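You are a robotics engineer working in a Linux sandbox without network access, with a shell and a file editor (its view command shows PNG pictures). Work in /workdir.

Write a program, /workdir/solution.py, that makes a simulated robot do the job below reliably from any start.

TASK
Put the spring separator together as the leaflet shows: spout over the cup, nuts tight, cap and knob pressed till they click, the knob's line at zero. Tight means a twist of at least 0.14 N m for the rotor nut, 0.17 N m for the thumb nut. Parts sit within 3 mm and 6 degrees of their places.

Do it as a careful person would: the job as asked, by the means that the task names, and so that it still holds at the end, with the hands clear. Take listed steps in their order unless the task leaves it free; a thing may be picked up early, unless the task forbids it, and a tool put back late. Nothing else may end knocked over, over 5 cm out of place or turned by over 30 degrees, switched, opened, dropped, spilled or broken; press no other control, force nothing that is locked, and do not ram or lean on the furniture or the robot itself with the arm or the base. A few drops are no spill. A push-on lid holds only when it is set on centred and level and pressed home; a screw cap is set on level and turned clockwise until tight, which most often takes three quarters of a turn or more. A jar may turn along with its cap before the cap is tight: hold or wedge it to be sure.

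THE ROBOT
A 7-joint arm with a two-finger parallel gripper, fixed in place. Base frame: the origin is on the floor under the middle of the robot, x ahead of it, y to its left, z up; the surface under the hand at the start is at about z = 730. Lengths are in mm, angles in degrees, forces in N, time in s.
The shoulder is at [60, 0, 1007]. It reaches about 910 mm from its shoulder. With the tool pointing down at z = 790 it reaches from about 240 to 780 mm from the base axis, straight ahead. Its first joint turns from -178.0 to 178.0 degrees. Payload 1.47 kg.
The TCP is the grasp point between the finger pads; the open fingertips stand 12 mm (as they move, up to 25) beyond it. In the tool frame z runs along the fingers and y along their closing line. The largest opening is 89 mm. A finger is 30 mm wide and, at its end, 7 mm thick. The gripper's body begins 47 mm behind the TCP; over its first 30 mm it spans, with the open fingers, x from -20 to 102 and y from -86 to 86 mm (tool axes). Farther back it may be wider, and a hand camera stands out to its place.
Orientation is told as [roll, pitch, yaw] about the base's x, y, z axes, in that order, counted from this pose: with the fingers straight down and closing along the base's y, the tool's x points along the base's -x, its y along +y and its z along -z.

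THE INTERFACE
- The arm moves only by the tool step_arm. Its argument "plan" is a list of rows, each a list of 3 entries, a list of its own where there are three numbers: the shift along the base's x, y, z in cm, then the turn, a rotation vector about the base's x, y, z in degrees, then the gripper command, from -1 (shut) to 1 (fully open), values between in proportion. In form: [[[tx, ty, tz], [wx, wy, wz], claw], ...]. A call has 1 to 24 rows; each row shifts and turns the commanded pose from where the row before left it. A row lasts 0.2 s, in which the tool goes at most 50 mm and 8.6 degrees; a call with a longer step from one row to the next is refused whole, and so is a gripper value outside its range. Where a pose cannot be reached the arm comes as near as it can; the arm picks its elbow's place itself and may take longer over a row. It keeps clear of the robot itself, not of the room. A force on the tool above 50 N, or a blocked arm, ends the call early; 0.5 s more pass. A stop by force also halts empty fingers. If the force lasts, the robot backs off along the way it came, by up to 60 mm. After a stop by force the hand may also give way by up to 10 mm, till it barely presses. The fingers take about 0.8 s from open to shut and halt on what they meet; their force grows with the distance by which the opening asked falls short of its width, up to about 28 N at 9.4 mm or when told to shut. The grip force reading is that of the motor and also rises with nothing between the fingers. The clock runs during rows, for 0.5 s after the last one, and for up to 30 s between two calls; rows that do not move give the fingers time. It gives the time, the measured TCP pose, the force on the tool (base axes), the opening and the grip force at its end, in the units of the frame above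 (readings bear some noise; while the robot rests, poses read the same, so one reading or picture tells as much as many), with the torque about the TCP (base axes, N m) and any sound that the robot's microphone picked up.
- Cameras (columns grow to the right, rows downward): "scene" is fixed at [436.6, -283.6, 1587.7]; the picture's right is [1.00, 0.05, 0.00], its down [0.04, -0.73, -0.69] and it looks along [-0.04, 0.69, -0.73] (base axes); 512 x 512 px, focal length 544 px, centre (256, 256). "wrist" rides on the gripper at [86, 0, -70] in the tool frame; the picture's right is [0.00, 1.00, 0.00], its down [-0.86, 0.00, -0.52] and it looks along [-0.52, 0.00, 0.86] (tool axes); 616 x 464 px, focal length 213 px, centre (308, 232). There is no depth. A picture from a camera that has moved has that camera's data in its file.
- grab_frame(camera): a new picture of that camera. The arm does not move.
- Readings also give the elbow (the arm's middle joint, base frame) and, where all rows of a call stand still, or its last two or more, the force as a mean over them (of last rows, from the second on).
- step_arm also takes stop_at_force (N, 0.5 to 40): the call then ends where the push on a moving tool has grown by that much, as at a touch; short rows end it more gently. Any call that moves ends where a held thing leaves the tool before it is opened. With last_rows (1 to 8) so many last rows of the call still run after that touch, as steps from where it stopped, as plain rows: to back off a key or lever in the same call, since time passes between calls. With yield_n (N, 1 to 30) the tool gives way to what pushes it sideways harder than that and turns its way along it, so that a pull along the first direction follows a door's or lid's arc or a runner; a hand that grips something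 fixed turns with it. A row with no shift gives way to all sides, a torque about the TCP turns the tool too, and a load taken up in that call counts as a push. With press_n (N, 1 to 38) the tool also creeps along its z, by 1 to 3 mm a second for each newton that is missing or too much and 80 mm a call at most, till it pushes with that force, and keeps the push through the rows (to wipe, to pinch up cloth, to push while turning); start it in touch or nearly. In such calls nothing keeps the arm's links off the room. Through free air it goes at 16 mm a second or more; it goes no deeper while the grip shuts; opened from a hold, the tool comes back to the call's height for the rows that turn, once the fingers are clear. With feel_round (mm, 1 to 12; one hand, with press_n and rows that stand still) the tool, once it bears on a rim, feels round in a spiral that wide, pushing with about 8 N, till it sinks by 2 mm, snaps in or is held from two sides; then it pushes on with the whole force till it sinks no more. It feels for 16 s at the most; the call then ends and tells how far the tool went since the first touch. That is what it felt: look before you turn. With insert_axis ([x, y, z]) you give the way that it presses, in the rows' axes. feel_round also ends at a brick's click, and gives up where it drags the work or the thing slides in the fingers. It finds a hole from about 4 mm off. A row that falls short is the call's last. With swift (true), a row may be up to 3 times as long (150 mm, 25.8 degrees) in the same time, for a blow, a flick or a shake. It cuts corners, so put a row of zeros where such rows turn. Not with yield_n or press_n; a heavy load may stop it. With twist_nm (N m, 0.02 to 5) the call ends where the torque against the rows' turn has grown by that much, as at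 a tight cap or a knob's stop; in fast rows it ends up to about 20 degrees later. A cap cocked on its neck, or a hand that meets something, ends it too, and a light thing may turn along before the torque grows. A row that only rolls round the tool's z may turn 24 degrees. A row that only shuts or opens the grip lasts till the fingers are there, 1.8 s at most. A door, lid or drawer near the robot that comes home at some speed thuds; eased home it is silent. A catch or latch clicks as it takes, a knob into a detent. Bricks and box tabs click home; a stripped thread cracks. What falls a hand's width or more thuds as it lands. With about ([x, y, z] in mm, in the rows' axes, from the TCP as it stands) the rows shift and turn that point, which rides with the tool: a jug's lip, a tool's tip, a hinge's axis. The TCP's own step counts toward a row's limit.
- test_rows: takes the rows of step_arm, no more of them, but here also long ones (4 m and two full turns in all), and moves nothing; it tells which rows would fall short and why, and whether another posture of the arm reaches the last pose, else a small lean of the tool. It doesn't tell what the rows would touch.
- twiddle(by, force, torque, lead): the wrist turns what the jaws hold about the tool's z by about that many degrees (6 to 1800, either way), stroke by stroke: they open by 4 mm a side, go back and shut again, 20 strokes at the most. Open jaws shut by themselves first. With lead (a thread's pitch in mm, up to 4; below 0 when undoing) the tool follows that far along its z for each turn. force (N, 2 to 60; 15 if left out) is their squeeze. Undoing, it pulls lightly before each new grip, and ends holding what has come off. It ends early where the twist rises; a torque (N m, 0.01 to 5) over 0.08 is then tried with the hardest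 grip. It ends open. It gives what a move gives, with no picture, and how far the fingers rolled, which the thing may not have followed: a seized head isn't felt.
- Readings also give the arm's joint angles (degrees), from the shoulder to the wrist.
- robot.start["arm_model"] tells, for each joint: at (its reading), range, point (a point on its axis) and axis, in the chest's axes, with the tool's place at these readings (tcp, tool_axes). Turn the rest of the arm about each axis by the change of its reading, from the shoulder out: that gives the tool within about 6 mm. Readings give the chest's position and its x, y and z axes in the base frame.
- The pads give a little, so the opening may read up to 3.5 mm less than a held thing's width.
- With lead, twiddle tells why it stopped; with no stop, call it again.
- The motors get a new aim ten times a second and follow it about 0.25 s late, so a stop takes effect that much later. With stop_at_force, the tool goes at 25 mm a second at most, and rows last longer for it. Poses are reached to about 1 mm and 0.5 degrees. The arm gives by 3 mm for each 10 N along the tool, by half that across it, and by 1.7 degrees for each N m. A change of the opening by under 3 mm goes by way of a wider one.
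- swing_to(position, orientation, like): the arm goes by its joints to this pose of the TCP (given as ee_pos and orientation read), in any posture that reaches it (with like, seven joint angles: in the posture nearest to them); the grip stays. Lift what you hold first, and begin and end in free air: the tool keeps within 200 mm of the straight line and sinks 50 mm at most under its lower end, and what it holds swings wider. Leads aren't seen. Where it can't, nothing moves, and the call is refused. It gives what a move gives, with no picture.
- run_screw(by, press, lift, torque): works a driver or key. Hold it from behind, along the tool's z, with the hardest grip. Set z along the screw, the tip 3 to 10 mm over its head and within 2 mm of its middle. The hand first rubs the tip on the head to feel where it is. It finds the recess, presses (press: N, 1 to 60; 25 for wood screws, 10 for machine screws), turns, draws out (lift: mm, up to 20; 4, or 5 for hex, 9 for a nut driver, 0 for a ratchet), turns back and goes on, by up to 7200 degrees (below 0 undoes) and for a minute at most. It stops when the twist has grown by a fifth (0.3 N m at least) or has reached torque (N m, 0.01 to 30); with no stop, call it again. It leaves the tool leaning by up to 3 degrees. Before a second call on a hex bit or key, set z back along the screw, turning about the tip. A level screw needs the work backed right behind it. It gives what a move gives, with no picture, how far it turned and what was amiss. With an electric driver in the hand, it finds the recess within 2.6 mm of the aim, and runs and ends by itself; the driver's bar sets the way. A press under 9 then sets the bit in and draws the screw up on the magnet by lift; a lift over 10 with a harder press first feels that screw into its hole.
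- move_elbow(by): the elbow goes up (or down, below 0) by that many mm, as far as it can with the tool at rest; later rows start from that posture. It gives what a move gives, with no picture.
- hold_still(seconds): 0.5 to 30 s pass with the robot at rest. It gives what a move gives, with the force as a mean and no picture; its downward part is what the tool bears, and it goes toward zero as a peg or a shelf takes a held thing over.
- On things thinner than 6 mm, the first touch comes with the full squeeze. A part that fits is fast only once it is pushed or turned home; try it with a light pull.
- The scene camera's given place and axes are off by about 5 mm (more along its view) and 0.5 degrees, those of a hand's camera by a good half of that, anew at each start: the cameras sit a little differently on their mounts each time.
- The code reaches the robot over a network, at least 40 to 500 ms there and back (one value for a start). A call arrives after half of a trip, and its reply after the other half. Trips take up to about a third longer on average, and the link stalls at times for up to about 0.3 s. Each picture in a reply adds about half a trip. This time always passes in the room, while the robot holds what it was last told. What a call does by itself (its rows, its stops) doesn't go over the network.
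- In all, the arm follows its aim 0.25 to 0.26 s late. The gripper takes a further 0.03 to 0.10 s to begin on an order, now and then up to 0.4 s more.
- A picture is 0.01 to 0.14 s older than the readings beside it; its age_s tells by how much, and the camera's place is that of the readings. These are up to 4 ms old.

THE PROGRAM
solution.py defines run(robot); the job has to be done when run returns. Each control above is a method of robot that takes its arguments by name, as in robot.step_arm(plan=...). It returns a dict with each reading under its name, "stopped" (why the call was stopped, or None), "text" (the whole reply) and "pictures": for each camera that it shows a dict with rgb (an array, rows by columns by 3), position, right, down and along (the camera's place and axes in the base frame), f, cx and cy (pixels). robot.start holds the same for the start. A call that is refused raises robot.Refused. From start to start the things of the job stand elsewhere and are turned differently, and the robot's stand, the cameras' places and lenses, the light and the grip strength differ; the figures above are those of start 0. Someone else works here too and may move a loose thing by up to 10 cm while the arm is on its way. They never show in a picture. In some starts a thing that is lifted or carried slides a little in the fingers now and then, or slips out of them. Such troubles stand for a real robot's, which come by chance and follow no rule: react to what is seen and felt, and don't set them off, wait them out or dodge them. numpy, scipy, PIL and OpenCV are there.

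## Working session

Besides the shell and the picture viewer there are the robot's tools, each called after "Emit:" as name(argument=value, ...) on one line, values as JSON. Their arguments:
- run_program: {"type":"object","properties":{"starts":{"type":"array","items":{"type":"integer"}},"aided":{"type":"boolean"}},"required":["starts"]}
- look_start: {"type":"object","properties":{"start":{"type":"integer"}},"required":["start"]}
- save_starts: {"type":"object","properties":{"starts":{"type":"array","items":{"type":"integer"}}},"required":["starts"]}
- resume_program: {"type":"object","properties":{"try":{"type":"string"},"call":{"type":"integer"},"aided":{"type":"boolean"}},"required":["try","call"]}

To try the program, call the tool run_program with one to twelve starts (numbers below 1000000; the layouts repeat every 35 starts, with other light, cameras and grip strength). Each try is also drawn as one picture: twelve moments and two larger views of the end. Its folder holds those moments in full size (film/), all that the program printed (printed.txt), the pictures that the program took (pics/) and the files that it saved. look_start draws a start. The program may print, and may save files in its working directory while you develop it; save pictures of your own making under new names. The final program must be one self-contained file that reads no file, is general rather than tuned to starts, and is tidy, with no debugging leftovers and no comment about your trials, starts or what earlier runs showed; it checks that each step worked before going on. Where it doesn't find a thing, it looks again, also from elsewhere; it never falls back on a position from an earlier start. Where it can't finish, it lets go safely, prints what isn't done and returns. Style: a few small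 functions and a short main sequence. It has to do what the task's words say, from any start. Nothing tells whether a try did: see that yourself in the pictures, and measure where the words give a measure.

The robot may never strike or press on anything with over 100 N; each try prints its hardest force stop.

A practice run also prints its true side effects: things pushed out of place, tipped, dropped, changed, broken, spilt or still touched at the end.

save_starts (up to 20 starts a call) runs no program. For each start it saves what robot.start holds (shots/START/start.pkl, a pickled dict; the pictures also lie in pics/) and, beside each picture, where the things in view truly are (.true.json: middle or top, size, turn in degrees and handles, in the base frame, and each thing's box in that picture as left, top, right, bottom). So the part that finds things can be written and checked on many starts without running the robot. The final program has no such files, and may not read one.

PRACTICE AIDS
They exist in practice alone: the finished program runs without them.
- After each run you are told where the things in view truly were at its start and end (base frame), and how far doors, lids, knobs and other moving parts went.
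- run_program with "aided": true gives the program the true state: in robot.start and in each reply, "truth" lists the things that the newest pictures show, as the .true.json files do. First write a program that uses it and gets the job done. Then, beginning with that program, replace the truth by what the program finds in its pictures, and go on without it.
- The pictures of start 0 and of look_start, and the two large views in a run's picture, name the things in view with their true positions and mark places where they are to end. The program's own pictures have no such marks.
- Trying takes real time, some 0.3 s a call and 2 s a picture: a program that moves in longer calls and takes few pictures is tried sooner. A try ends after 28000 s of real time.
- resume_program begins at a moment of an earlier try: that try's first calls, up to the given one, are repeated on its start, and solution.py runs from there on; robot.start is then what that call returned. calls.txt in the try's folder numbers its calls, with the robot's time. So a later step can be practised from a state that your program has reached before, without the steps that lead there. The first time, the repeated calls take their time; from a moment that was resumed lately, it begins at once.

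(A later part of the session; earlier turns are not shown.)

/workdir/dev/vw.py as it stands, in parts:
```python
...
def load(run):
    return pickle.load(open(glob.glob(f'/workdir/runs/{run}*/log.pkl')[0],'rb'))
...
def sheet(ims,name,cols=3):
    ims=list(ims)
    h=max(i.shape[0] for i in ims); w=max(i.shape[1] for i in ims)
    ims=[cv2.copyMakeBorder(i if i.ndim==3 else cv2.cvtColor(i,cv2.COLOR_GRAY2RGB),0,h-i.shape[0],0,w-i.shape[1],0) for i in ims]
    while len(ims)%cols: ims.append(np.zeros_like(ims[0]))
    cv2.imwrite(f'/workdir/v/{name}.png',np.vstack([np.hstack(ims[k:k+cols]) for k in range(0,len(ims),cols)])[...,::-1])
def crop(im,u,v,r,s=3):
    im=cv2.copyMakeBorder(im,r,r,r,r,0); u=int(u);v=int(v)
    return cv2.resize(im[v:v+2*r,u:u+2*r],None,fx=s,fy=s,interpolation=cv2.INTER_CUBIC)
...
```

```bash
cd /workdir && grep -c "heard.*pop" runs/0{19,20,21,22,24,25,26}_*/dbg.txt | grep -v ":0"; echo "snaps per run in 026:"; for d in runs/026_*; do grep -o "heard: [a-z, ]*" $d/dbg.txt | tr '\n' ';' ; echo; done; echo; grep -h -B3 -A3 "heard.*snap" runs/026_start10[1-4]/dbg.txt | grep "^   #" | cut -c1-170 | head -40
```

```text
snaps per run in 026:
heard: snap;heard: snap;
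heard: snap ;heard: snap;
heard: snap;heard: snap;
heard: snap ;heard: snap;
heard: snap ;heard: snap;
heard: snap ;heard: snap;
heard: snap ;heard: snap;
heard: snap ;heard: snap;
heard: snap ;heard: snap;
heard: snap ;heard: snap;
heard: snap ;heard: snap;
heard: snap;heard: snap;

   #129 4 {'stop_at_force': 5} t332.5 p[372.4, 477.0, 790.3] y-41 F[0.07, 0.04, -0.12] M[0.01, -0.02, 0.02] g24.5/27.5 j3=26 
   #130 15 {'stop_at_force': 3.5} t336.0 p[373.2, 477.7, 780.1] y-41 F[0.1, -0.9, 0.9] M[0.01, 0.01, 0.01] g24.5/27.9 j3=26 stopped in row 12: FORCE
   #131 12 {'stop_at_force': 14} t339.4 p[373.0, 477.5, 778.9] y-41 F[-3.06, -5.44, 11.39] M[-0.12, 0.11, 0.0] g24.5/27.7 j3=26 heard: snap
   #132 1  t341.2 p[372.9, 477.4, 778.8] y-41 F[0.17, 0.14, -0.14] M[0.03, 0.0, -0.02] g36.4/0.2 j3=26 
   #133 9 {'stop_at_force': 5} t344.0 p[372.2, 477.5, 807.3] y-41 F[-0.34, -0.01, 0.39] M[0.02, -0.02, 0.03] g36.4/0.0 j3=27 
   #134 picture
   #627 12 {'stop_at_force': 14} t1469.9 p[402.5, 593.0, 962.5] y-120 F[-1.0, -1.89, 7.77] M[-0.12, 0.05, -0.02] g16.0/27.4 j3=14 
   #628 1  t1471.7 p[402.4, 592.9, 962.6] y-120 F[-0.18, -0.15, 0.16] M[0.04, 0.0, 0.0] g27.6/0.0 j3=14 
   #629 5  t1473.8 p[402.7, 593.7, 964.9] y-120 F[-0.21, 0.0, -0.1] M[0.0, -0.02, -0.04] g27.6/0.1 j3=14 heard: snap
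   #630 1  t1475.5 p[402.6, 593.7, 964.9] y-120 F[0.03, 0.09, -0.17] M[0.03, 0.02, 0.01] g16.0/28.0 j3=14 
   #631 1  t1476.9 p[402.6, 593.7, 964.9] y-120 F[0.05, 0.13, 0.21] M[0.02, -0.01, -0.02] g27.8/0.0 j3=14 
   #632 9 {'stop_at_force': 5} t1479.7 p[401.7, 593.2, 999.2] y-120 F[0.02, -0.17, -0.22] M[-0.04, -0.02, 0.02] g27.8/0.1 j3=14 
   #130 4 {'stop_at_force': 5} t298.4 p[336.2, 443.2, 784.7] y-42 F[-0.13, 0.25, 0.03] M[0.01, 0.0, 0.0] g24.6/20.7 j3=24 
   #131 15 {'stop_at_force': 3.5} t301.6 p[336.4, 443.2, 774.9] y-42 F[-2.4, -2.6, 0.8] M[-0.04, 0.08, 0.04] g24.6/20.7 j3=23 stopped in row 12: FORCE
   #132 12 {'stop_at_force': 14} t304.5 p[336.2, 442.8, 773.5] y-42 F[-1.0, -1.2, 0.6] M[0.09, 0.04, -0.09] g24.6/20.5 j3=23 heard: snap | stopped in row 11: FORCE
   #133 1  t305.6 p[336.2, 442.9, 773.6] y-42 F[-0.19, -0.05, 0.07] M[-0.04, 0.01, -0.01] g36.6/0.0 j3=23 
   #134 9 {'stop_at_force': 5} t308.2 p[336.7, 443.5, 806.9] y-42 F[0.06, -0.11, 0.32] M[-0.01, 0.01, -0.01] g36.6/0.0 j3=25 
   #135 picture
   #831 13 {'stop_at_force': 3.5} t1759.2 p[367.5, 559.9, 962.6] y-120 F[-0.3, -0.4, 1.4] M[0.01, -0.01, 0.02] g16.0/21.1 j3=11 stopped in row 12: FORCE
   #832 12 {'stop_at_force': 14} t1762.3 p[367.8, 560.2, 962.4] y-120 F[0.06, 0.12, 8.18] M[-0.02, 0.05, -0.02] g16.0/20.4 j3=11 
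   #833 1  t1763.9 p[367.7, 560.1, 962.5] y-120 F[-0.17, 0.29, -0.05] M[0.02, 0.02, -0.01] g27.4/0.0 j3=11 heard: snap
   #834 3  t1765.2 p[367.3, 560.4, 959.7] y-120 F[0.27, -0.21, 1.36] M[0.02, 0.01, -0.01] g27.4/0.2 j3=11 
   #835 1  t1766.6 p[367.8, 559.9, 960.5] y-120 F[-0.09, 0.73, 2.7] M[0.0, 0.01, 0.01] g15.9/21.5 j3=11 
   #836 1  t1768.6 p[367.4, 560.4, 960.0] y-120 F[0.15, -0.1, 2.59] M[0.03, 0.03, 0.0] g27.5/0.7 j3=11 
   #90 3 {'stop_at_force': 5} t235.2 p[512.9, 407.1, 788.6] y135 F[-0.11, 0.15, -0.25] M[-0.01, -0.02, -0.02] g24.5/20.7 j3=-10 
   #91 15 {'stop_at_force': 3.5} t238.3 p[513.3, 407.9, 778.4] y135 F[-1.8, -0.9, 0.7] M[-0.02, 0.03, -0.03] g24.5/20.6 j3=-9 stopped in row 11: FORCE
   #92 12 {'stop_at_force': 14} t241.8 p[513.2, 407.9, 777.3] y135 F[-6.1, -2.19, 8.82] M[-0.07, 0.08, -0.02] g24.5/20.3 j3=-9 heard: snap
   #93 1  t243.8 p[513.2, 407.9, 777.2] y135 F[-0.54, -0.1, 0.03] M[0.01, 0.01, 0.03] g36.3/0.1 j3=-9 
   #94 9 {'stop_at_force': 5} t246.6 p[513.0, 407.4, 806.8] y135 F[0.34, -0.03, -0.3] M[0.0, 0.01, -0.02] g36.3/0.0 j3=-10 
   #95 picture
   #749 13 {'stop_at_force': 3.5} t1676.8 p[544.4, 523.5, 963.9] y-135 F[0.1, 0.5, 0.6] M[0.03, -0.06, 0.01] g15.4/21.1 j3=8 stopped in row 12: FORCE
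   #750 12 {'stop_at_force': 14} t1680.3 p[544.4, 523.8, 963.8] y-135 F[-2.03, -0.43, 6.99] M[-0.08, 0.07, 0.03] g15.4/20.9 j3=8 
   #751 1  t1682.4 p[544.2, 523.6, 963.7] y-135 F[-0.04, -0.14, 0.12] M[-0.02, -0.01, -0.04] g28.0/0.0 j3=8 heard: snap
   #752 5  t1684.5 p[545.0, 524.4, 965.1] y-135 F[0.16, -0.08, 0.11] M[-0.03, 0.02, 0.02] g27.8/0.1 j3=8 
   #753 1  t1686.0 p[545.0, 524.4, 965.0] y-135 F[-0.22, 0.04, 0.06] M[-0.02, -0.01, 0.0] g15.5/21.4 j3=8 
   #754 1  t1687.5 p[545.0, 524.4, 965.1] y-135 F[-0.14, -0.26, -0.2] M[0.03, -0.01, 0.01] g28.2/0.0 j3=8 
   #88 4 {'stop_at_force': 5} t207.5 p[443.3, 407.3, 788.4] y136 F[0.24, 0.04, -0.27] M[0.01, -0.01, 0.02] g24.7/22.5 j3=-11 
   #89 15 {'stop_at_force': 3.5} t210.8 p[442.9, 407.1, 778.3] y136 F[-1.6, 1.7, -0.3] M[0.04, -0.01, -0.01] g24.7/21.6 j3=-10 heard: snap | stopped in row 12: FORCE
   #90 1  t212.1 p[442.8, 405.9, 779.3] y136 F[-0.06, 0.05, -0.28] M[-0.02, -0.02, 0.01] g36.4/0.2 j3=-10 
   #91 9 {'stop_at_force': 5} t214.7 p[443.0, 407.0, 814.8] y136 F[0.04, -0.16, 0.34] M[-0.01, -0.02, -0.02] g36.4/0.0 j3=-11 
```

```bash
cd /workdir && cat dev/vw.py; ls runs/027_start128/pics | grep png | sed -n 55,140p | sed 's/_wrist.png//' | tr '\n' ' '; cat runs/027_start128/pics/$(ls runs/027_start128/pics | grep json | sed -n 60p)
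```

```text
import pickle,cv2,numpy as np,glob
def load(run):
    return pickle.load(open(glob.glob(f'/workdir/runs/{run}*/log.pkl')[0],'rb'))
def pic(x): return list(x['pictures'].values())[0]
def sheet(ims,name,cols=3):
    ims=list(ims)
    h=max(i.shape[0] for i in ims); w=max(i.shape[1] for i in ims)
    ims=[cv2.copyMakeBorder(i if i.ndim==3 else cv2.cvtColor(i,cv2.COLOR_GRAY2RGB),0,h-i.shape[0],0,w-i.shape[1],0) for i in ims]
    while len(ims)%cols: ims.append(np.zeros_like(ims[0]))
    cv2.imwrite(f'/workdir/v/{name}.png',np.vstack([np.hstack(ims[k:k+cols]) for k in range(0,len(ims),cols)])[...,::-1])
def crop(im,u,v,r,s=3):
    im=cv2.copyMakeBorder(im,r,r,r,r,0); u=int(u);v=int(v)
    return cv2.resize(im[v:v+2*r,u:u+2*r],None,fx=s,fy=s,interpolation=cv2.INTER_CUBIC)
def proj(p,X):
    d=np.asarray(X,float)-p['position']; z=d@p['along']
    return np.stack([p['cx']+p['f']*(d@p['right'])/z,p['cy']+p['f']*(d@p['down'])/z],-1)
255 259 262 265 270 272 277 280 283 287 291 293 299 302 308 310 312 314 319 321 324 327 330 335 337 342 345 348 351 355 358 362 364 369 372 376 379 384 386 394 397 399 402 405 407 415 418 421 424 429 431 436 439 442 445 449 452 487 490 493 497 500 502 537 541 543 547 568 571 573 576 603 606 608 611 620 625 629 632 637 639 644 647 650 653 657 {"position": [556.4, 606.5, 924.1], "right": [0.7103, -0.7039, 0.0032], "down": [-0.6038, -0.607, 0.5167], "along": [-0.3619, -0.3688, -0.8562], "f": 212.7, "cx": 308.0, "cy": 232.0, "age_s": 0.043}
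```

```bash
cd /workdir && cat > dev/pad27.py <<'EOF'
import glob,json,cv2,numpy as np
from vw import sheet,crop
C={123:(473,452),124:(509,347),125:(332,523),126:(403,524),127:(332,594),128:(474,523),129:(368,488),130:(544,524),131:(474,524),132:(333,594),133:(332,524),134:(368,558)}
ims=[]
for s,(x,y) in C.items():
    seats=np.array([(x+30.3*np.cos(a),y+30.3*np.sin(a),824) for a in np.radians([45,135,225,315])])
    best=None
    for f in sorted(glob.glob(f'/workdir/runs/027_start{s}/pics/*_wrist.json')):
        p=json.load(open(f)); d=np.vstack([seats,(x,y,815)])-p['position']; z=d@p['along']
        if z.min()<30 or np.linalg.norm(d[-1])>260: continue
        uv=np.stack([p['cx']+p['f']*(d@p['right'])/z,p['cy']+p['f']*(d@p['down'])/z],-1)
        if (uv<8).any() or (uv>(608,400)).any(): continue
        im=cv2.imread(f[:-4]+'png')[...,::-1]; L=np.log(im+8.); red=L[...,0]-L[...,1]-abs(L[...,2]-L[...,1])
        v=min(red[int(b)-3:int(b)+4,int(a)-3:int(a)+4].max() for a,b in uv[:4])
        if v>0.45 and (best is None or z[-1]<best[0]): best=(z[-1],im,uv,f[-14:-11])
    if best is None: print(s,'none'); continue
    r=int(213*62/best[0]); c=cv2.resize(crop(np.ascontiguousarray(best[1]),*best[2][-1],r,1),(320,320),interpolation=cv2.INTER_CUBIC)
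    cv2.putText(c,f'{s} #{best[3]}',(4,18),0,0.6,(255,255,0),2); ims.append(c)
sheet(ims,'a',4)
EOF
dev/py pad27.py
```

```text
(no output)
```

View /workdir/v/a.png

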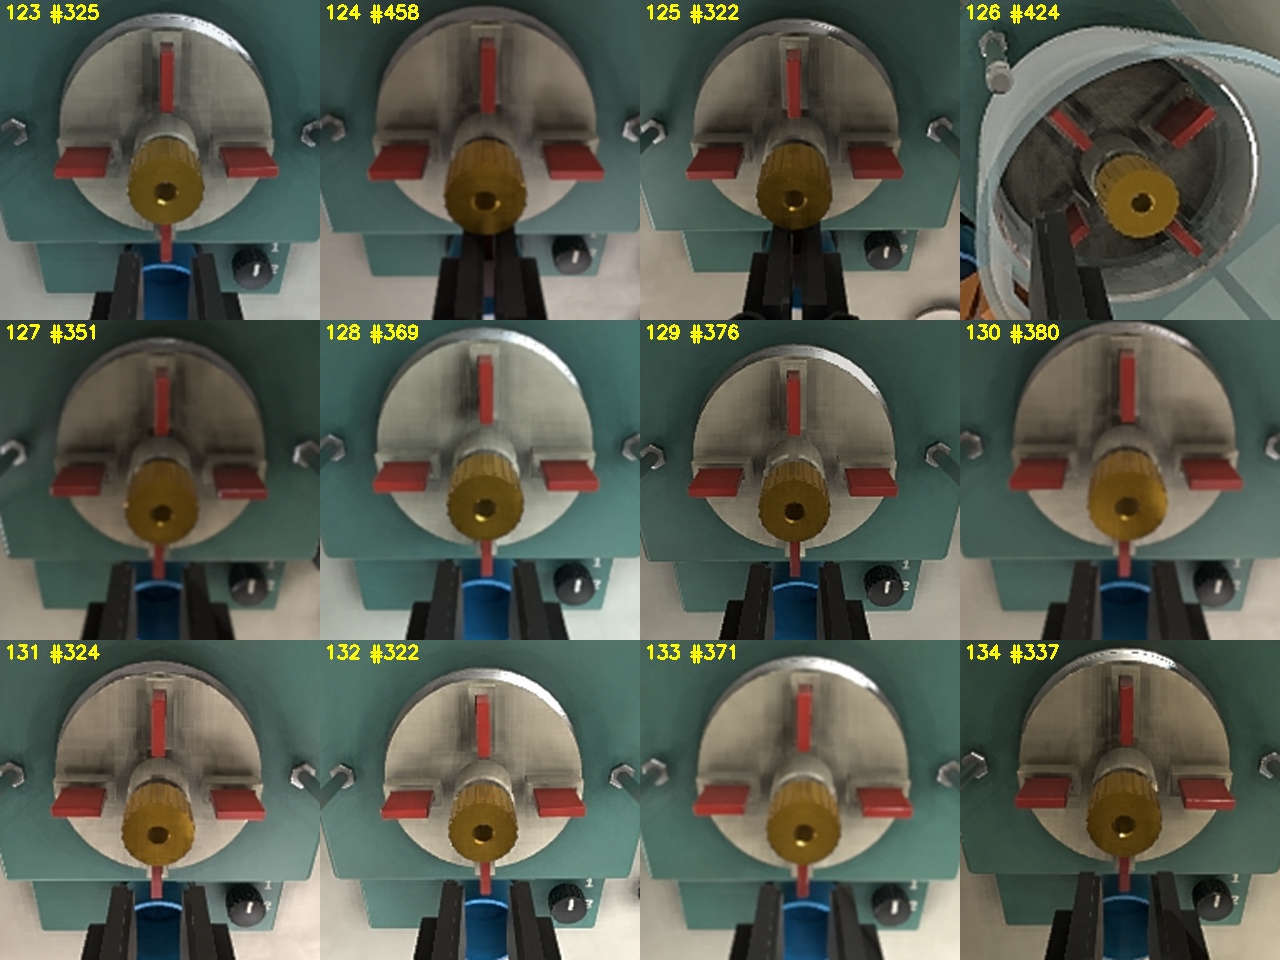

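```bash
cd /workdir && cat > dev/end27.py <<'EOF'
import glob,json,cv2,numpy as np
from vw import sheet,crop
C={123:(473,452),124:(509,347),125:(332,523),126:(403,524),127:(332,594),128:(474,523),129:(368,488),130:(544,524),131:(474,524),132:(333,594),133:(332,524),134:(368,558)}
ims=[]
for s in C:
    fs=sorted(glob.glob(f'/workdir/runs/027_start{s}/film/*'))
    if s==123: print([f.split('/')[-1] for f in fs])
    im=cv2.imread(f'/workdir/runs/027_start{s}/film.png')[...,::-1]
    w=[f for f in fs if 'wrist' in f]
    if w:
        im=cv2.imread(w[-1])[...,::-1]; c=im[50:270,220:440]
    else: c=im[640:830,880:1070]
    c=cv2.resize(np.ascontiguousarray(c),(320,320),interpolation=cv2.INTER_CUBIC); cv2.putText(c,str(s),(4,18),0,0.6,(255,255,0),2); ims.append(c)
sheet(ims,'a',4)
ims=[]
for n in (262,265,270,272,277,280,283,287,291,293,299,302):
    c=np.ascontiguousarray(cv2.imread(f'/workdir/runs/027_start128/pics/{n}_wrist.png')[...,::-1][110:400,160:460]); cv2.putText(c,str(n),(4,18),0,0.6,(255,255,0),2); ims.append(c)
sheet(ims,'b',4)
EOF
dev/py end27.py
```

```text
['00_0s.png', '01_37s.png', '02_92s.png', '03_137s.png', '04_198s.png', '05_279s.png', '06_389s.png', '07_538s.png', '08_744s.png', '09_870s.png', '10_1016s.png', '11_1145s.png']
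```

View /workdir/v/a.png

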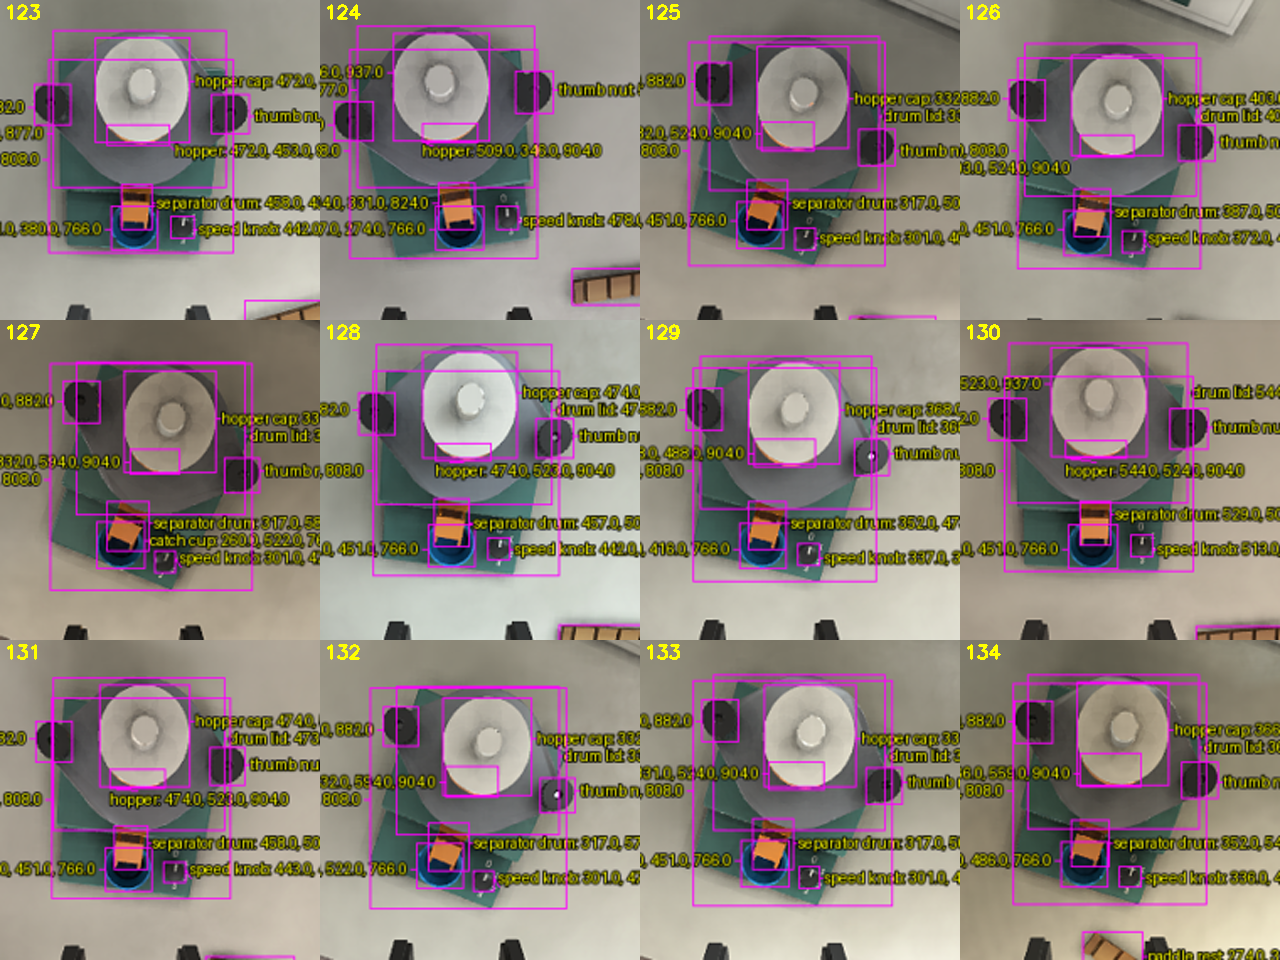

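View /workdir/v/b.png

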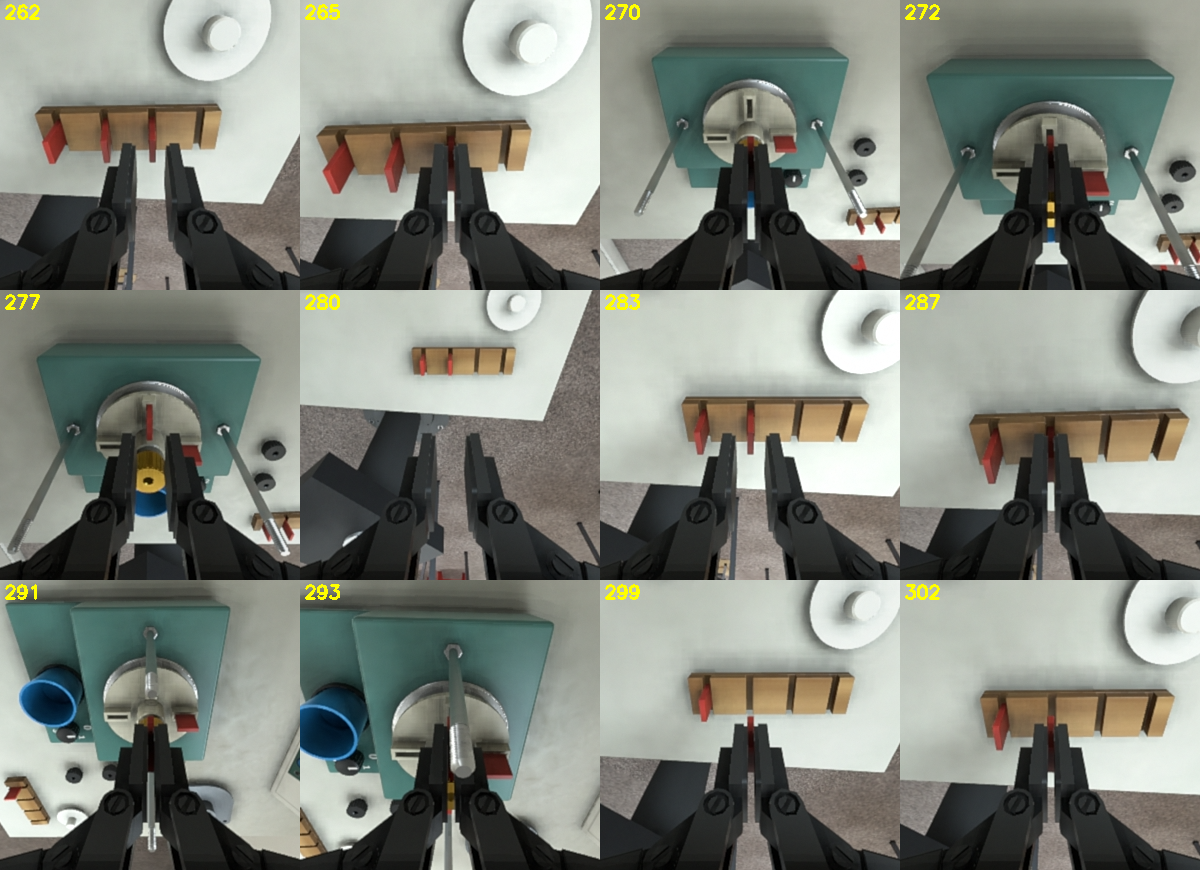

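```bash
cd /workdir && cmp solution.py final_027.py
```

```text
(no output)
```

Emit:
run_program(starts=[113,114,115,116,117,118,119,120,121,122,135,136])

```text
start 113: the program ran to its end; ended at 1149 s after 594 calls; force stops 0; side effects: none; picture: runs/028_start113/film.png
truly, at the start (base frame, mm): spacer ring middle [96.0, 564.0, 735.0], turned -15.0 degrees; rotor middle [201.0, 663.0, 743.0], turned -50.0 degrees; rotor paddle middle [200.0, 355.0, 749.0], turned 49.0 degrees; rotor paddle middle [225.0, 334.0, 749.0], turned 49.0 degrees; rotor paddle middle [249.0, 313.0, 749.0], turned 49.0 degrees; rotor paddle middle [273.0, 292.0, 749.0], turned 49.0 degrees; liner ring middle [-6.0, 646.0, 750.0], turned -42.0 degrees; catch cup middle [295.0, 358.0, 750.0], turned -132.0 degrees; separator drum middle [273.0, 776.0, 774.0], turned 40.0 degrees; drum lid middle [615.0, 450.0, 744.0], turned -54.0 degrees; hopper middle [536.0, 276.0, 756.0], turned -41.0 degrees; rotor nut middle [92.0, 484.0, 741.0], turned 111.0 degrees; thumb nut middle [479.0, 500.0, 738.0], turned -52.0 degrees; thumb nut middle [489.0, 432.0, 738.0], turned 101.0 degrees; hopper cap middle [360.0, 301.0, 742.0], turned -50.0 degrees; speed knob middle [468.0, 213.0, 738.0], turned 132.0 degrees
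truly, at the end (base frame, mm): rotor middle [368.0, 559.0, 806.0], turned -45.0 degrees; liner ring middle [368.0, 558.0, 800.0], turned -56.0 degrees; catch cup middle [296.0, 487.0, 766.0], turned -132.0 degrees; separator drum middle [352.0, 543.0, 824.0], turned -45.0 degrees; drum lid middle [368.0, 558.0, 877.0], turned -45.0 degrees; hopper middle [368.0, 558.0, 904.0], turned -11.0 degrees; thumb nut middle [320.0, 607.0, 882.0], turned -129.0 degrees; thumb nut middle [416.0, 510.0, 882.0], turned 133.0 degrees; hopper cap middle [368.0, 558.0, 936.0], turned -35.0 degrees; speed knob middle [336.0, 443.0, 755.0], turned -42.0 degrees; separator base middle [342.0, 533.0, 808.0], turned -45.0 degrees; paddle rest middle [237.0, 323.0, 736.0], turned -41.0 degrees
the separator is together

start 114: the program ran to its end; ended at 1277 s after 630 calls; force stops 0; side effects: none; picture: runs/028_start114/film.png
truly, at the start (base frame, mm): spacer ring middle [212.0, 427.0, 735.0], turned 146.0 degrees; rotor middle [150.0, 641.0, 743.0], turned 129.0 degrees; rotor paddle middle [355.0, 289.0, 749.0], turned 29.0 degrees; rotor paddle middle [371.0, 261.0, 749.0], turned 29.0 degrees; rotor paddle middle [386.0, 233.0, 749.0], turned 29.0 degrees; rotor paddle middle [402.0, 205.0, 749.0], turned 29.0 degrees; liner ring middle [-14.0, 689.0, 750.0], turned -68.0 degrees; catch cup middle [328.0, 379.0, 750.0], turned -49.0 degrees; separator drum middle [235.0, 807.0, 774.0], turned -4.0 degrees; drum lid middle [533.0, 506.0, 744.0], turned -30.0 degrees; hopper middle [497.0, 356.0, 756.0], turned -57.0 degrees; rotor nut middle [85.0, 527.0, 741.0], turned -63.0 degrees; thumb nut middle [391.0, 473.0, 738.0], turned -109.0 degrees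; thumb nut middle [461.0, 431.0, 738.0], turned -40.0 degrees; hopper cap middle [397.0, 338.0, 742.0], turned 46.0 degrees; speed knob middle [463.0, 264.0, 738.0], turned 10.0 degrees
truly, at the end (base frame, mm): rotor middle [332.0, 594.0, 806.0], turned 135.0 degrees; liner ring middle [333.0, 594.0, 800.0], turned -82.0 degrees; catch cup middle [260.0, 522.0, 766.0], turned -49.0 degrees; separator drum middle [318.0, 579.0, 824.0], turned -45.0 degrees; drum lid middle [333.0, 595.0, 877.0], turned -45.0 degrees; hopper middle [333.0, 594.0, 904.0], turned -41.0 degrees; thumb nut middle [380.0, 546.0, 882.0], turned -79.0 degrees; thumb nut middle [284.0, 642.0, 882.0], turned -70.0 degrees; hopper cap middle [333.0, 594.0, 936.0], turned 61.0 degrees; speed knob middle [301.0, 478.0, 755.0], turned -45.0 degrees; separator base middle [307.0, 569.0, 808.0], turned -45.0 degrees; paddle rest middle [381.0, 242.0, 736.0], turned -61.0 degrees
the separator is together

start 115: the program ran to its end; ended at 1311 s after 715 calls; force stops 0; side effects: none; picture: runs/028_start115/film.png
truly, at the start (base frame, mm): spacer ring middle [248.0, 499.0, 735.0], turned -33.0 degrees; rotor middle [405.0, 369.0, 743.0], turned 33.0 degrees; rotor paddle middle [493.0, 238.0, 749.0], turned 63.0 degrees; rotor paddle middle [521.0, 224.0, 749.0], turned 63.0 degrees; rotor paddle middle [550.0, 209.0, 749.0], turned 63.0 degrees; rotor paddle middle [578.0, 195.0, 749.0], turned 63.0 degrees; liner ring middle [196.0, 627.0, 750.0], turned -30.0 degrees; catch cup middle [575.0, 345.0, 750.0], turned -39.0 degrees; separator drum middle [402.0, 679.0, 774.0], turned -96.0 degrees; drum lid middle [789.0, 401.0, 744.0], turned -39.0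 degrees; hopper middle [722.0, 284.0, 756.0], turned 0.0 degrees; rotor nut middle [311.0, 523.0, 741.0], turned -159.0 degrees; thumb nut middle [618.0, 400.0, 738.0], turned 154.0 degrees; thumb nut middle [645.0, 327.0, 738.0], turned 98.0 degrees; hopper cap middle [604.0, 268.0, 742.0], turned -41.0 degrees; speed knob middle [630.0, 128.0, 738.0], turned 23.0 degrees
truly, at the end (base frame, mm): rotor middle [544.0, 524.0, 806.0], turned 45.0 degrees; rotor paddle middle [523.0, 502.0, 812.0], turned 45.0 degrees; liner ring middle [543.0, 523.0, 800.0], turned -105.0 degrees; catch cup middle [472.0, 451.0, 766.0], turned -23.0 degrees; separator drum middle [528.0, 509.0, 824.0], turned -44.0 degrees; drum lid middle [544.0, 524.0, 877.0], turned -45.0 degrees; hopper middle [544.0, 524.0, 904.0], turned 18.0 degrees; thumb nut middle [496.0, 572.0, 882.0], turned 141.0 degrees; thumb nut middle [592.0, 475.0, 882.0], turned 106.0 degrees; hopper cap middle [544.0, 524.0, 937.0], turned -27.0 degrees; speed knob middle [513.0, 407.0, 755.0], turned -46.0 degrees; separator base middle [519.0, 498.0, 808.0], turned -45.0 degrees; paddle rest middle [535.0, 217.0, 736.0], turned -27.0 degrees
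hopper: it is not where it was
the separator is together

start 116: the program ran to its end; ended at 1395 s after 741 calls; force stops 0; side effects: none; picture: runs/028_start116/film.png
truly, at the start (base frame, mm): spacer ring middle [266.0, 459.0, 735.0], turned -59.0 degrees; rotor middle [367.0, 375.0, 743.0], turned 122.0 degrees; rotor paddle middle [447.0, 281.0, 749.0], turned 35.0 degrees; rotor paddle middle [465.0, 254.0, 749.0], turned 35.0 degrees; rotor paddle middle [483.0, 228.0, 749.0], turned 35.0 degrees; rotor paddle middle [501.0, 201.0, 749.0], turned 35.0 degrees; liner ring middle [296.0, 571.0, 750.0], turned 54.0 degrees; catch cup middle [533.0, 317.0, 750.0], turned 149.0 degrees; separator drum middle [373.0, 754.0, 774.0], turned 177.0 degrees; drum lid middle [773.0, 388.0, 744.0], turned -75.0 degrees; hopper middle [725.0, 240.0, 756.0], turned -27.0 degrees; rotor nut middle [202.0, 542.0, 741.0], turned -125.0 degrees; thumb nut middle [601.0, 340.0, 738.0], turned 81.0 degrees; thumb nut middle [668.0, 461.0, 738.0], turned -47.0 degrees; hopper cap middle [619.0, 251.0, 742.0], turned -45.0 degrees; speed knob middle [541.0, 173.0, 738.0], turned -29.0 degrees
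truly, at the end (base frame, mm): rotor middle [544.0, 523.0, 806.0], turned 134.0 degrees; rotor paddle middle [565.0, 501.0, 812.0], turned -44.0 degrees; liner ring middle [544.0, 522.0, 800.0], turned 70.0 degrees; catch cup middle [472.0, 451.0, 766.0], turned 164.0 degrees; separator drum middle [529.0, 507.0, 824.0], turned -47.0 degrees; drum lid middle [545.0, 523.0, 877.0], turned -45.0 degrees; hopper middle [545.0, 522.0, 904.0], turned 2.0 degrees; thumb nut middle [497.0, 571.0, 882.0], turned 76.0 degrees; thumb nut middle [592.0, 474.0, 882.0], turned -78.0 degrees; hopper cap middle [545.0, 523.0, 937.0], turned -30.0 degrees; speed knob middle [512.0, 407.0, 755.0], turned -45.0 degrees; separator base middle [519.0, 497.0, 808.0], turned -45.0 degrees; paddle rest middle [474.0, 241.0, 736.0], turned -56.0 degrees
the separator is together

start 117: the program ran to its end; ended at 1205 s after 614 calls; force stops 0; side effects: none; picture: runs/028_start117/film.png
truly, at the start (base frame, mm): spacer ring middle [451.0, 208.0, 735.0], turned 73.0 degrees; rotor middle [607.0, 351.0, 743.0], turned -69.0 degrees; rotor paddle middle [460.0, 15.0, 749.0], turned 15.0 degrees; rotor paddle middle [469.0, -16.0, 749.0], turned 15.0 degrees; rotor paddle middle [477.0, -47.0, 749.0], turned 15.0 degrees; rotor paddle middle [486.0, -78.0, 749.0], turned 15.0 degrees; liner ring middle [549.0, 490.0, 750.0], turned 155.0 degrees; catch cup middle [491.0, 109.0, 750.0], turned 27.0 degrees; separator drum middle [770.0, 442.0, 774.0], turned -155.0 degrees; drum lid middle [872.0, -99.0, 744.0], turned -177.0 degrees; hopper middle [719.0, -102.0, 756.0], turned -97.0 degrees; rotor nut middle [451.0, 451.0, 741.0], turned 88.0 degrees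; thumb nut middle [627.0, 46.0, 738.0], turned -81.0 degrees; thumb nut middle [747.0, 45.0, 738.0], turned 155.0 degrees; hopper cap middle [594.0, -53.0, 742.0], turned -72.0 degrees; speed knob middle [689.0, -14.0, 738.0], turned 93.0 degrees
truly, at the end (base frame, mm): rotor middle [705.0, 185.0, 806.0], turned -91.0 degrees; rotor paddle middle [706.0, 215.0, 812.0], turned 90.0 degrees; rotor paddle middle [675.0, 185.0, 812.0], turned 0.0 degrees; liner ring middle [705.0, 185.0, 800.0], turned 156.0 degrees; catch cup middle [603.0, 185.0, 766.0], turned 26.0 degrees; separator drum middle [683.0, 185.0, 824.0], turned -90.0 degrees; drum lid middle [705.0, 185.0, 877.0], turned -90.0 degrees; hopper middle [704.0, 185.0, 904.0], turned -67.0 degrees; thumb nut middle [705.0, 117.0, 882.0], turned -51.0 degrees; thumb nut middle [705.0, 253.0, 882.0], turned 144.0 degrees; hopper cap middle [704.0, 185.0, 936.0], turned -58.0 degrees; speed knob middle [601.0, 125.0, 755.0], turned -89.0 degrees; separator base middle [669.0, 185.0, 808.0], turned -90.0 degrees; paddle rest middle [473.0, -32.0, 736.0], turned -75.0 degrees
paddle: it has slipped out
the separator is together

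start 118: the program ran to its end; ended at 1283 s after 580 calls; force stops 0; side effects: none; picture: runs/028_start118/film.png
truly, at the start (base frame, mm): spacer ring middle [122.0, 452.0, 735.0], turned -59.0 degrees; rotor middle [80.0, 539.0, 743.0], turned -51.0 degrees; rotor paddle middle [295.0, 328.0, 749.0], turned 22.0 degrees; rotor paddle middle [307.0, 298.0, 749.0], turned 22.0 degrees; rotor paddle middle [319.0, 268.0, 749.0], turned 22.0 degrees; rotor paddle middle [331.0, 239.0, 749.0], turned 22.0 degrees; liner ring middle [59.0, 764.0, 750.0], turned -38.0 degrees; catch cup middle [338.0, 401.0, 750.0], turned -107.0 degrees; separator drum middle [226.0, 736.0, 774.0], turned -40.0 degrees; drum lid middle [520.0, 490.0, 744.0], turned -32.0 degrees; hopper middle [466.0, 337.0, 756.0], turned -55.0 degrees; rotor nut middle [153.0, 488.0, 741.0], turned -130.0 degrees; thumb nut middle [412.0, 450.0, 738.0], turned 97.0 degrees; thumb nut middle [399.0, 363.0, 738.0], turned -72.0 degrees; hopper cap middle [425.0, 238.0, 742.0], turned 39.0 degrees; speed knob middle [530.0, 306.0, 738.0], turned -145.0 degrees
truly, at the end (base frame, mm): rotor middle [332.0, 594.0, 806.0], turned -45.0 degrees; rotor paddle middle [311.0, 573.0, 812.0], turned 45.0 degrees; liner ring middle [332.0, 595.0, 800.0], turned -127.0 degrees; catch cup middle [260.0, 522.0, 766.0], turned -107.0 degrees; separator drum middle [316.0, 579.0, 824.0], turned -45.0 degrees; drum lid middle [332.0, 595.0, 877.0], turned -45.0 degrees; hopper middle [332.0, 595.0, 904.0], turned -40.0 degrees; thumb nut middle [284.0, 642.0, 882.0], turned 77.0 degrees; thumb nut middle [380.0, 546.0, 882.0], turned -13.0 degrees; hopper cap middle [331.0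, 595.0, 937.0], turned 69.0 degrees; speed knob middle [301.0, 478.0, 755.0], turned -44.0 degrees; separator base middle [307.0, 569.0, 808.0], turned -45.0 degrees; paddle rest middle [312.0, 285.0, 736.0], turned -68.0 degrees
the separator is together

start 119: the program ran to its end; ended at 1389 s after 629 calls; force stops 0; side effects: none; picture: runs/028_start119/film.png
truly, at the start (base frame, mm): spacer ring middle [165.0, 399.0, 735.0], turned 47.0 degrees; rotor middle [138.0, 562.0, 743.0], turned -33.0 degrees; rotor paddle middle [261.0, 312.0, 749.0], turned 12.0 degrees; rotor paddle middle [267.0, 281.0, 749.0], turned 12.0 degrees; rotor paddle middle [274.0, 250.0, 749.0], turned 12.0 degrees; rotor paddle middle [281.0, 219.0, 749.0], turned 12.0 degrees; liner ring middle [10.0, 635.0, 750.0], turned 31.0 degrees; catch cup middle [368.0, 323.0, 750.0], turned 118.0 degrees; separator drum middle [203.0, 713.0, 774.0], turned 17.0 degrees; drum lid middle [566.0, 391.0, 744.0], turned 66.0 degrees; hopper middle [396.0, 100.0, 756.0], turned 169.0 degrees; rotor nut middle [87.0, 465.0, 741.0], turned -59.0 degrees; thumb nut middle [443.0, 435.0, 738.0], turned -79.0 degrees; thumb nut middle [444.0, 296.0, 738.0], turned 119.0 degrees; hopper cap middle [480.0, 235.0, 742.0], turned 109.0 degrees; speed knob middle [326.0, 178.0, 738.0], turned -71.0 degrees
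truly, at the end (base frame, mm): rotor middle [333.0, 523.0, 806.0], turned -46.0 degrees; rotor paddle middle [311.0, 502.0, 812.0], turned 45.0 degrees; liner ring middle [333.0, 523.0, 800.0], turned 17.0 degrees; catch cup middle [261.0, 451.0, 766.0], turned 133.0 degrees; separator drum middle [317.0, 508.0, 824.0], turned -46.0 degrees; drum lid middle [332.0, 524.0, 877.0], turned 135.0 degrees; hopper middle [333.0, 523.0, 904.0], turned -145.0 degrees; thumb nut middle [284.0, 571.0, 882.0], turned -149.0 degrees; thumb nut middle [381.0, 475.0, 882.0], turned 141.0 degrees; hopper cap middle [333.0, 523.0, 936.0], turned 139.0 degrees; speed knob middle [301.0, 407.0, 755.0], turned -43.0 degrees; separator base middle [307.0, 498.0, 808.0], turned -45.0 degrees; paddle rest middle [271.0, 266.0, 736.0], turned -78.0 degrees
knob: it has slipped out
the separator is together

start 120: the program ran to its end; ended at 1200 s after 584 calls; force stops 0; side effects: none; picture: runs/028_start120/film.png
truly, at the start (base frame, mm): spacer ring middle [238.0, 416.0, 735.0], turned 69.0 degrees; rotor middle [280.0, 585.0, 743.0], turned 31.0 degrees; rotor paddle middle [384.0, 255.0, 749.0], turned 46.0 degrees; rotor paddle middle [407.0, 233.0, 749.0], turned 46.0 degrees; rotor paddle middle [430.0, 210.0, 749.0], turned 46.0 degrees; rotor paddle middle [453.0, 188.0, 749.0], turned 46.0 degrees; liner ring middle [172.0, 675.0, 750.0], turned -143.0 degrees; catch cup middle [283.0, 292.0, 750.0], turned -51.0 degrees; separator drum middle [315.0, 755.0, 774.0], turned -120.0 degrees; drum lid middle [655.0, 351.0, 744.0], turned -37.0 degrees; hopper middle [612.0, 237.0, 756.0], turned -45.0 degrees; rotor nut middle [168.0, 483.0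, 741.0], turned 12.0 degrees; thumb nut middle [497.0, 356.0, 738.0], turned -52.0 degrees; thumb nut middle [564.0, 281.0, 738.0], turned -17.0 degrees; hopper cap middle [510.0, 218.0, 742.0], turned -42.0 degrees; speed knob middle [563.0, 187.0, 738.0], turned -36.0 degrees
truly, at the end (base frame, mm): rotor middle [438.0, 488.0, 806.0], turned 44.0 degrees; rotor paddle middle [417.0, 467.0, 812.0], turned 45.0 degrees; liner ring middle [437.0, 487.0, 800.0], turned -143.0 degrees; catch cup middle [366.0, 416.0, 766.0], turned -52.0 degrees; separator drum middle [422.0, 473.0, 824.0], turned -45.0 degrees; drum lid middle [438.0, 489.0, 877.0], turned -45.0 degrees; hopper middle [438.0, 489.0, 904.0], turned -29.0 degrees; thumb nut middle [390.0, 536.0, 882.0], turned -68.0 degrees; thumb nut middle [486.0, 440.0, 882.0], turned 49.0 degrees; hopper cap middle [438.0, 489.0, 937.0], turned -27.0 degrees; speed knob middle [407.0, 372.0, 755.0], turned -46.0 degrees; separator base middle [413.0, 463.0, 808.0], turned -45.0 degrees; paddle rest middle [418.0, 222.0, 736.0], turned -43.0 degrees
the separator is together

start 121: the program ran to its end; ended at 1133 s after 587 calls; force stops 0; side effects: none; picture: runs/028_start121/film.png
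truly, at the start (base frame, mm): spacer ring middle [406.0, 231.0, 735.0], turned 62.0 degrees; rotor middle [500.0, 353.0, 743.0], turned -86.0 degrees; rotor paddle middle [359.0, 114.0, 749.0], turned 7.0 degrees; rotor paddle middle [363.0, 82.0, 749.0], turned 7.0 degrees; rotor paddle middle [367.0, 51.0, 749.0], turned 7.0 degrees; rotor paddle middle [371.0, 19.0, 749.0], turned 7.0 degrees; liner ring middle [449.0, 487.0, 750.0], turned 95.0 degrees; catch cup middle [439.0, 35.0, 750.0], turned -5.0 degrees; separator drum middle [684.0, 442.0, 774.0], turned -54.0 degrees; drum lid middle [684.0, -65.0, 744.0], turned 89.0 degrees; hopper middle [576.0, -126.0, 756.0], turned -80.0 degrees; rotor nut middle [355.0, 256.0, 741.0], turned 153.0 degrees; thumb nut middle [429.0, 134.0, 738.0], turned -50.0 degrees; thumb nut middle [601.0, 49.0, 738.0], turned 115.0 degrees; hopper cap middle [467.0, -50.0, 742.0], turned -148.0 degrees; speed knob middle [451.0, -130.0, 738.0], turned 128.0 degrees
truly, at the end (base frame, mm): rotor middle [605.0, 185.0, 806.0], turned -90.0 degrees; rotor paddle middle [606.0, 215.0, 812.0], turned 90.0 degrees; liner ring middle [605.0, 185.0, 800.0], turned 81.0 degrees; catch cup middle [503.0, 185.0, 766.0], turned 8.0 degrees; separator drum middle [583.0, 186.0, 824.0], turned -91.0 degrees; drum lid middle [605.0, 185.0, 877.0], turned 90.0 degrees; hopper middle [605.0, 186.0, 904.0], turned -51.0 degrees; thumb nut middle [605.0, 117.0, 882.0], turned -23.0 degrees; thumb nut middle [605.0, 253.0, 882.0], turned 56.0 degrees; hopper cap middle [605.0, 185.0, 937.0], turned -133.0 degrees; speed knob middle [501.0, 125.0, 755.0], turned -90.0 degrees; separator base middle [569.0, 185.0, 808.0], turned -90.0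 degrees; paddle rest middle [364.0, 69.0, 736.0], turned -83.0 degrees
the separator is together

start 122: the program ran to its end; ended at 1161 s after 605 calls; force stops 0; side effects: none; picture: runs/028_start122/film.png
truly, at the start (base frame, mm): spacer ring middle [217.0, 545.0, 735.0], turned -39.0 degrees; rotor middle [280.0, 316.0, 743.0], turned 93.0 degrees; rotor paddle middle [408.0, 168.0, 749.0], turned 40.0 degrees; rotor paddle middle [428.0, 143.0, 749.0], turned 40.0 degrees; rotor paddle middle [449.0, 119.0, 749.0], turned 40.0 degrees; rotor paddle middle [469.0, 94.0, 749.0], turned 40.0 degrees; liner ring middle [85.0, 569.0, 750.0], turned -45.0 degrees; catch cup middle [413.0, 263.0, 750.0], turned -55.0 degrees; separator drum middle [294.0, 706.0, 774.0], turned 107.0 degrees; drum lid middle [692.0, 409.0, 744.0], turned 115.0 degrees; hopper middle [633.0, 244.0, 756.0], turned -47.0 degrees; rotor nut middle [187.0, 409.0, 741.0], turned -113.0 degrees; thumb nut middle [494.0, 329.0, 738.0], turned -18.0 degrees; thumb nut middle [544.0, 388.0, 738.0], turned 110.0 degrees; hopper cap middle [507.0, 194.0, 742.0], turned -42.0 degrees; speed knob middle [552.0, 262.0, 738.0], turned -143.0 degrees
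truly, at the end (base frame, mm): rotor middle [438.0, 488.0, 806.0], turned 134.0 degrees; rotor paddle middle [416.0, 467.0, 812.0], turned 44.0 degrees; rotor paddle middle [459.0, 466.0, 812.0], turned -46.0 degrees; liner ring middle [438.0, 488.0, 800.0], turned -45.0 degrees; catch cup middle [366.0, 416.0, 766.0], turned -15.0 degrees; separator drum middle [421.0, 473.0, 824.0], turned -45.0 degrees; drum lid middle [438.0, 488.0, 877.0], turned 135.0 degrees; hopper middle [438.0, 487.0, 904.0], turned -15.0 degrees; thumb nut middle [390.0, 536.0, 882.0], turned -26.0 degrees; thumb nut middle [486.0, 440.0, 882.0], turned 150.0 degrees; hopper cap middle [439.0, 487.0, 937.0], turned -28.0 degrees; speed knob middle [407.0, 372.0, 755.0], turned -41.0 degrees; separator base middle [413.0, 463.0, 808.0], turned -45.0 degrees; paddle rest middle [434.0, 136.0, 736.0], turned -50.0 degrees
the separator is together

start 135: the program ran to its end; ended at 1814 s after 857 calls; force stops 0; side effects: none; picture: runs/028_start135/film.png
truly, at the start (base frame, mm): spacer ring middle [227.0, 549.0, 735.0], turned -90.0 degrees; rotor middle [416.0, 352.0, 743.0], turned -135.0 degrees; rotor paddle middle [510.0, 202.0, 749.0], turned 47.0 degrees; rotor paddle middle [534.0, 180.0, 749.0], turned 47.0 degrees; rotor paddle middle [557.0, 158.0, 749.0], turned 47.0 degrees; rotor paddle middle [580.0, 136.0, 749.0], turned 47.0 degrees; liner ring middle [172.0, 646.0, 750.0], turned -163.0 degrees; catch cup middle [515.0, 299.0, 750.0], turned -32.0 degrees; separator drum middle [361.0, 745.0, 774.0], turned 107.0 degrees; drum lid middle [758.0, 426.0, 744.0], turned -34.0 degrees; hopper middle [717.0, 257.0, 756.0], turned -44.0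 degrees; rotor nut middle [312.0, 498.0, 741.0], turned -69.0 degrees; thumb nut middle [576.0, 336.0, 738.0], turned -77.0 degrees; thumb nut middle [645.0, 298.0, 738.0], turned 136.0 degrees; hopper cap middle [592.0, 240.0, 742.0], turned -51.0 degrees; speed knob middle [668.0, 205.0, 738.0], turned 70.0 degrees
truly, at the end (base frame, mm): rotor middle [545.0, 524.0, 806.0], turned -45.0 degrees; rotor paddle middle [523.0, 503.0, 812.0], turned 45.0 degrees; rotor paddle middle [523.0, 545.0, 812.0], turned 135.0 degrees; rotor paddle middle [566.0, 502.0, 812.0], turned -45.0 degrees; rotor paddle middle [566.0, 545.0, 812.0], turned 45.0 degrees; liner ring middle [545.0, 524.0, 800.0], turned 122.0 degrees; catch cup middle [473.0, 452.0, 766.0], turned -16.0 degrees; separator drum middle [530.0, 510.0, 824.0], turned -45.0 degrees; drum lid middle [758.0, 426.0, 744.0], turned -34.0 degrees; hopper middle [717.0, 257.0, 756.0], turned -44.0 degrees; rotor nut middle [544.0, 523.0, 830.0], turned -53.0 degrees; thumb nut middle [576.0, 336.0, 738.0], turned -77.0 degrees; thumb nut middle [645.0, 298.0, 738.0], turned 136.0 degrees; hopper cap middle [592.0, 240.0, 742.0], turned -51.0 degrees; speed knob middle [513.0, 408.0, 755.0], turned -46.0 degrees; separator base middle [519.0, 498.0, 808.0], turned -45.0 degrees
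drum: it does not sit right
drum: it is nowhere to be seen
drum: it is nowhere to be seen
drum: it is nowhere to be seen
drum: it is nowhere to be seen
drum: it is nowhere to be seen
not done: fit the drum, fit the lid, fit the thumb nut, fit the thumb nut, tighten the thumb nut, tighten the thumb nut, tighten the thumb nut, fit the hopper, fit the cap

start 136: the program ran to its end; ended at 1084 s after 599 calls; force stops 0; side effects: none; picture: runs/028_start136/film.png
truly, at the start (base frame, mm): spacer ring middle [159.0, 488.0, 735.0], turned 128.0 degrees; rotor middle [136.0, 586.0, 743.0], turned 37.0 degrees; rotor paddle middle [319.0, 380.0, 749.0], turned 33.0 degrees; rotor paddle middle [337.0, 353.0, 749.0], turned 33.0 degrees; rotor paddle middle [354.0, 326.0, 749.0], turned 33.0 degrees; rotor paddle middle [372.0, 299.0, 749.0], turned 33.0 degrees; liner ring middle [98.0, 716.0, 750.0], turned -43.0 degrees; catch cup middle [410.0, 405.0, 750.0], turned -72.0 degrees; separator drum middle [277.0, 768.0, 774.0], turned 30.0 degrees; drum lid middle [627.0, 471.0, 744.0], turned 142.0 degrees; hopper middle [595.0, 342.0, 756.0], turned -133.0 degrees; rotor nut middle [27.0, 623.0, 741.0], turned -102.0 degrees; thumb nut middle [285.0, 444.0, 738.0], turned -28.0 degrees; thumb nut middle [518.0, 426.0, 738.0], turned -98.0 degrees; hopper cap middle [460.0, 336.0, 742.0], turned -42.0 degrees; speed knob middle [499.0, 289.0, 738.0], turned -141.0 degrees
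truly, at the end (base frame, mm): rotor middle [403.0, 594.0, 806.0], turned 45.0 degrees; rotor paddle middle [382.0, 573.0, 812.0], turned 45.0 degrees; liner ring middle [403.0, 594.0, 800.0], turned -59.0 degrees; catch cup middle [331.0, 522.0, 766.0], turned -47.0 degrees; separator drum middle [388.0, 579.0, 824.0], turned -45.0 degrees; drum lid middle [403.0, 594.0, 877.0], turned 135.0 degrees; hopper middle [404.0, 594.0, 904.0], turned -103.0 degrees; thumb nut middle [355.0, 642.0, 882.0], turned -94.0 degrees; thumb nut middle [451.0, 546.0, 882.0], turned -72.0 degrees; hopper cap middle [403.0, 594.0, 937.0], turned -26.0 degrees; speed knob middle [372.0, 478.0, 755.0], turned -44.0 degrees; separator base middle [377.0, 569.0, 808.0], turned -45.0 degrees; paddle rest middle [346.0, 339.0, 736.0], turned -57.0 degrees
the separator is together
```

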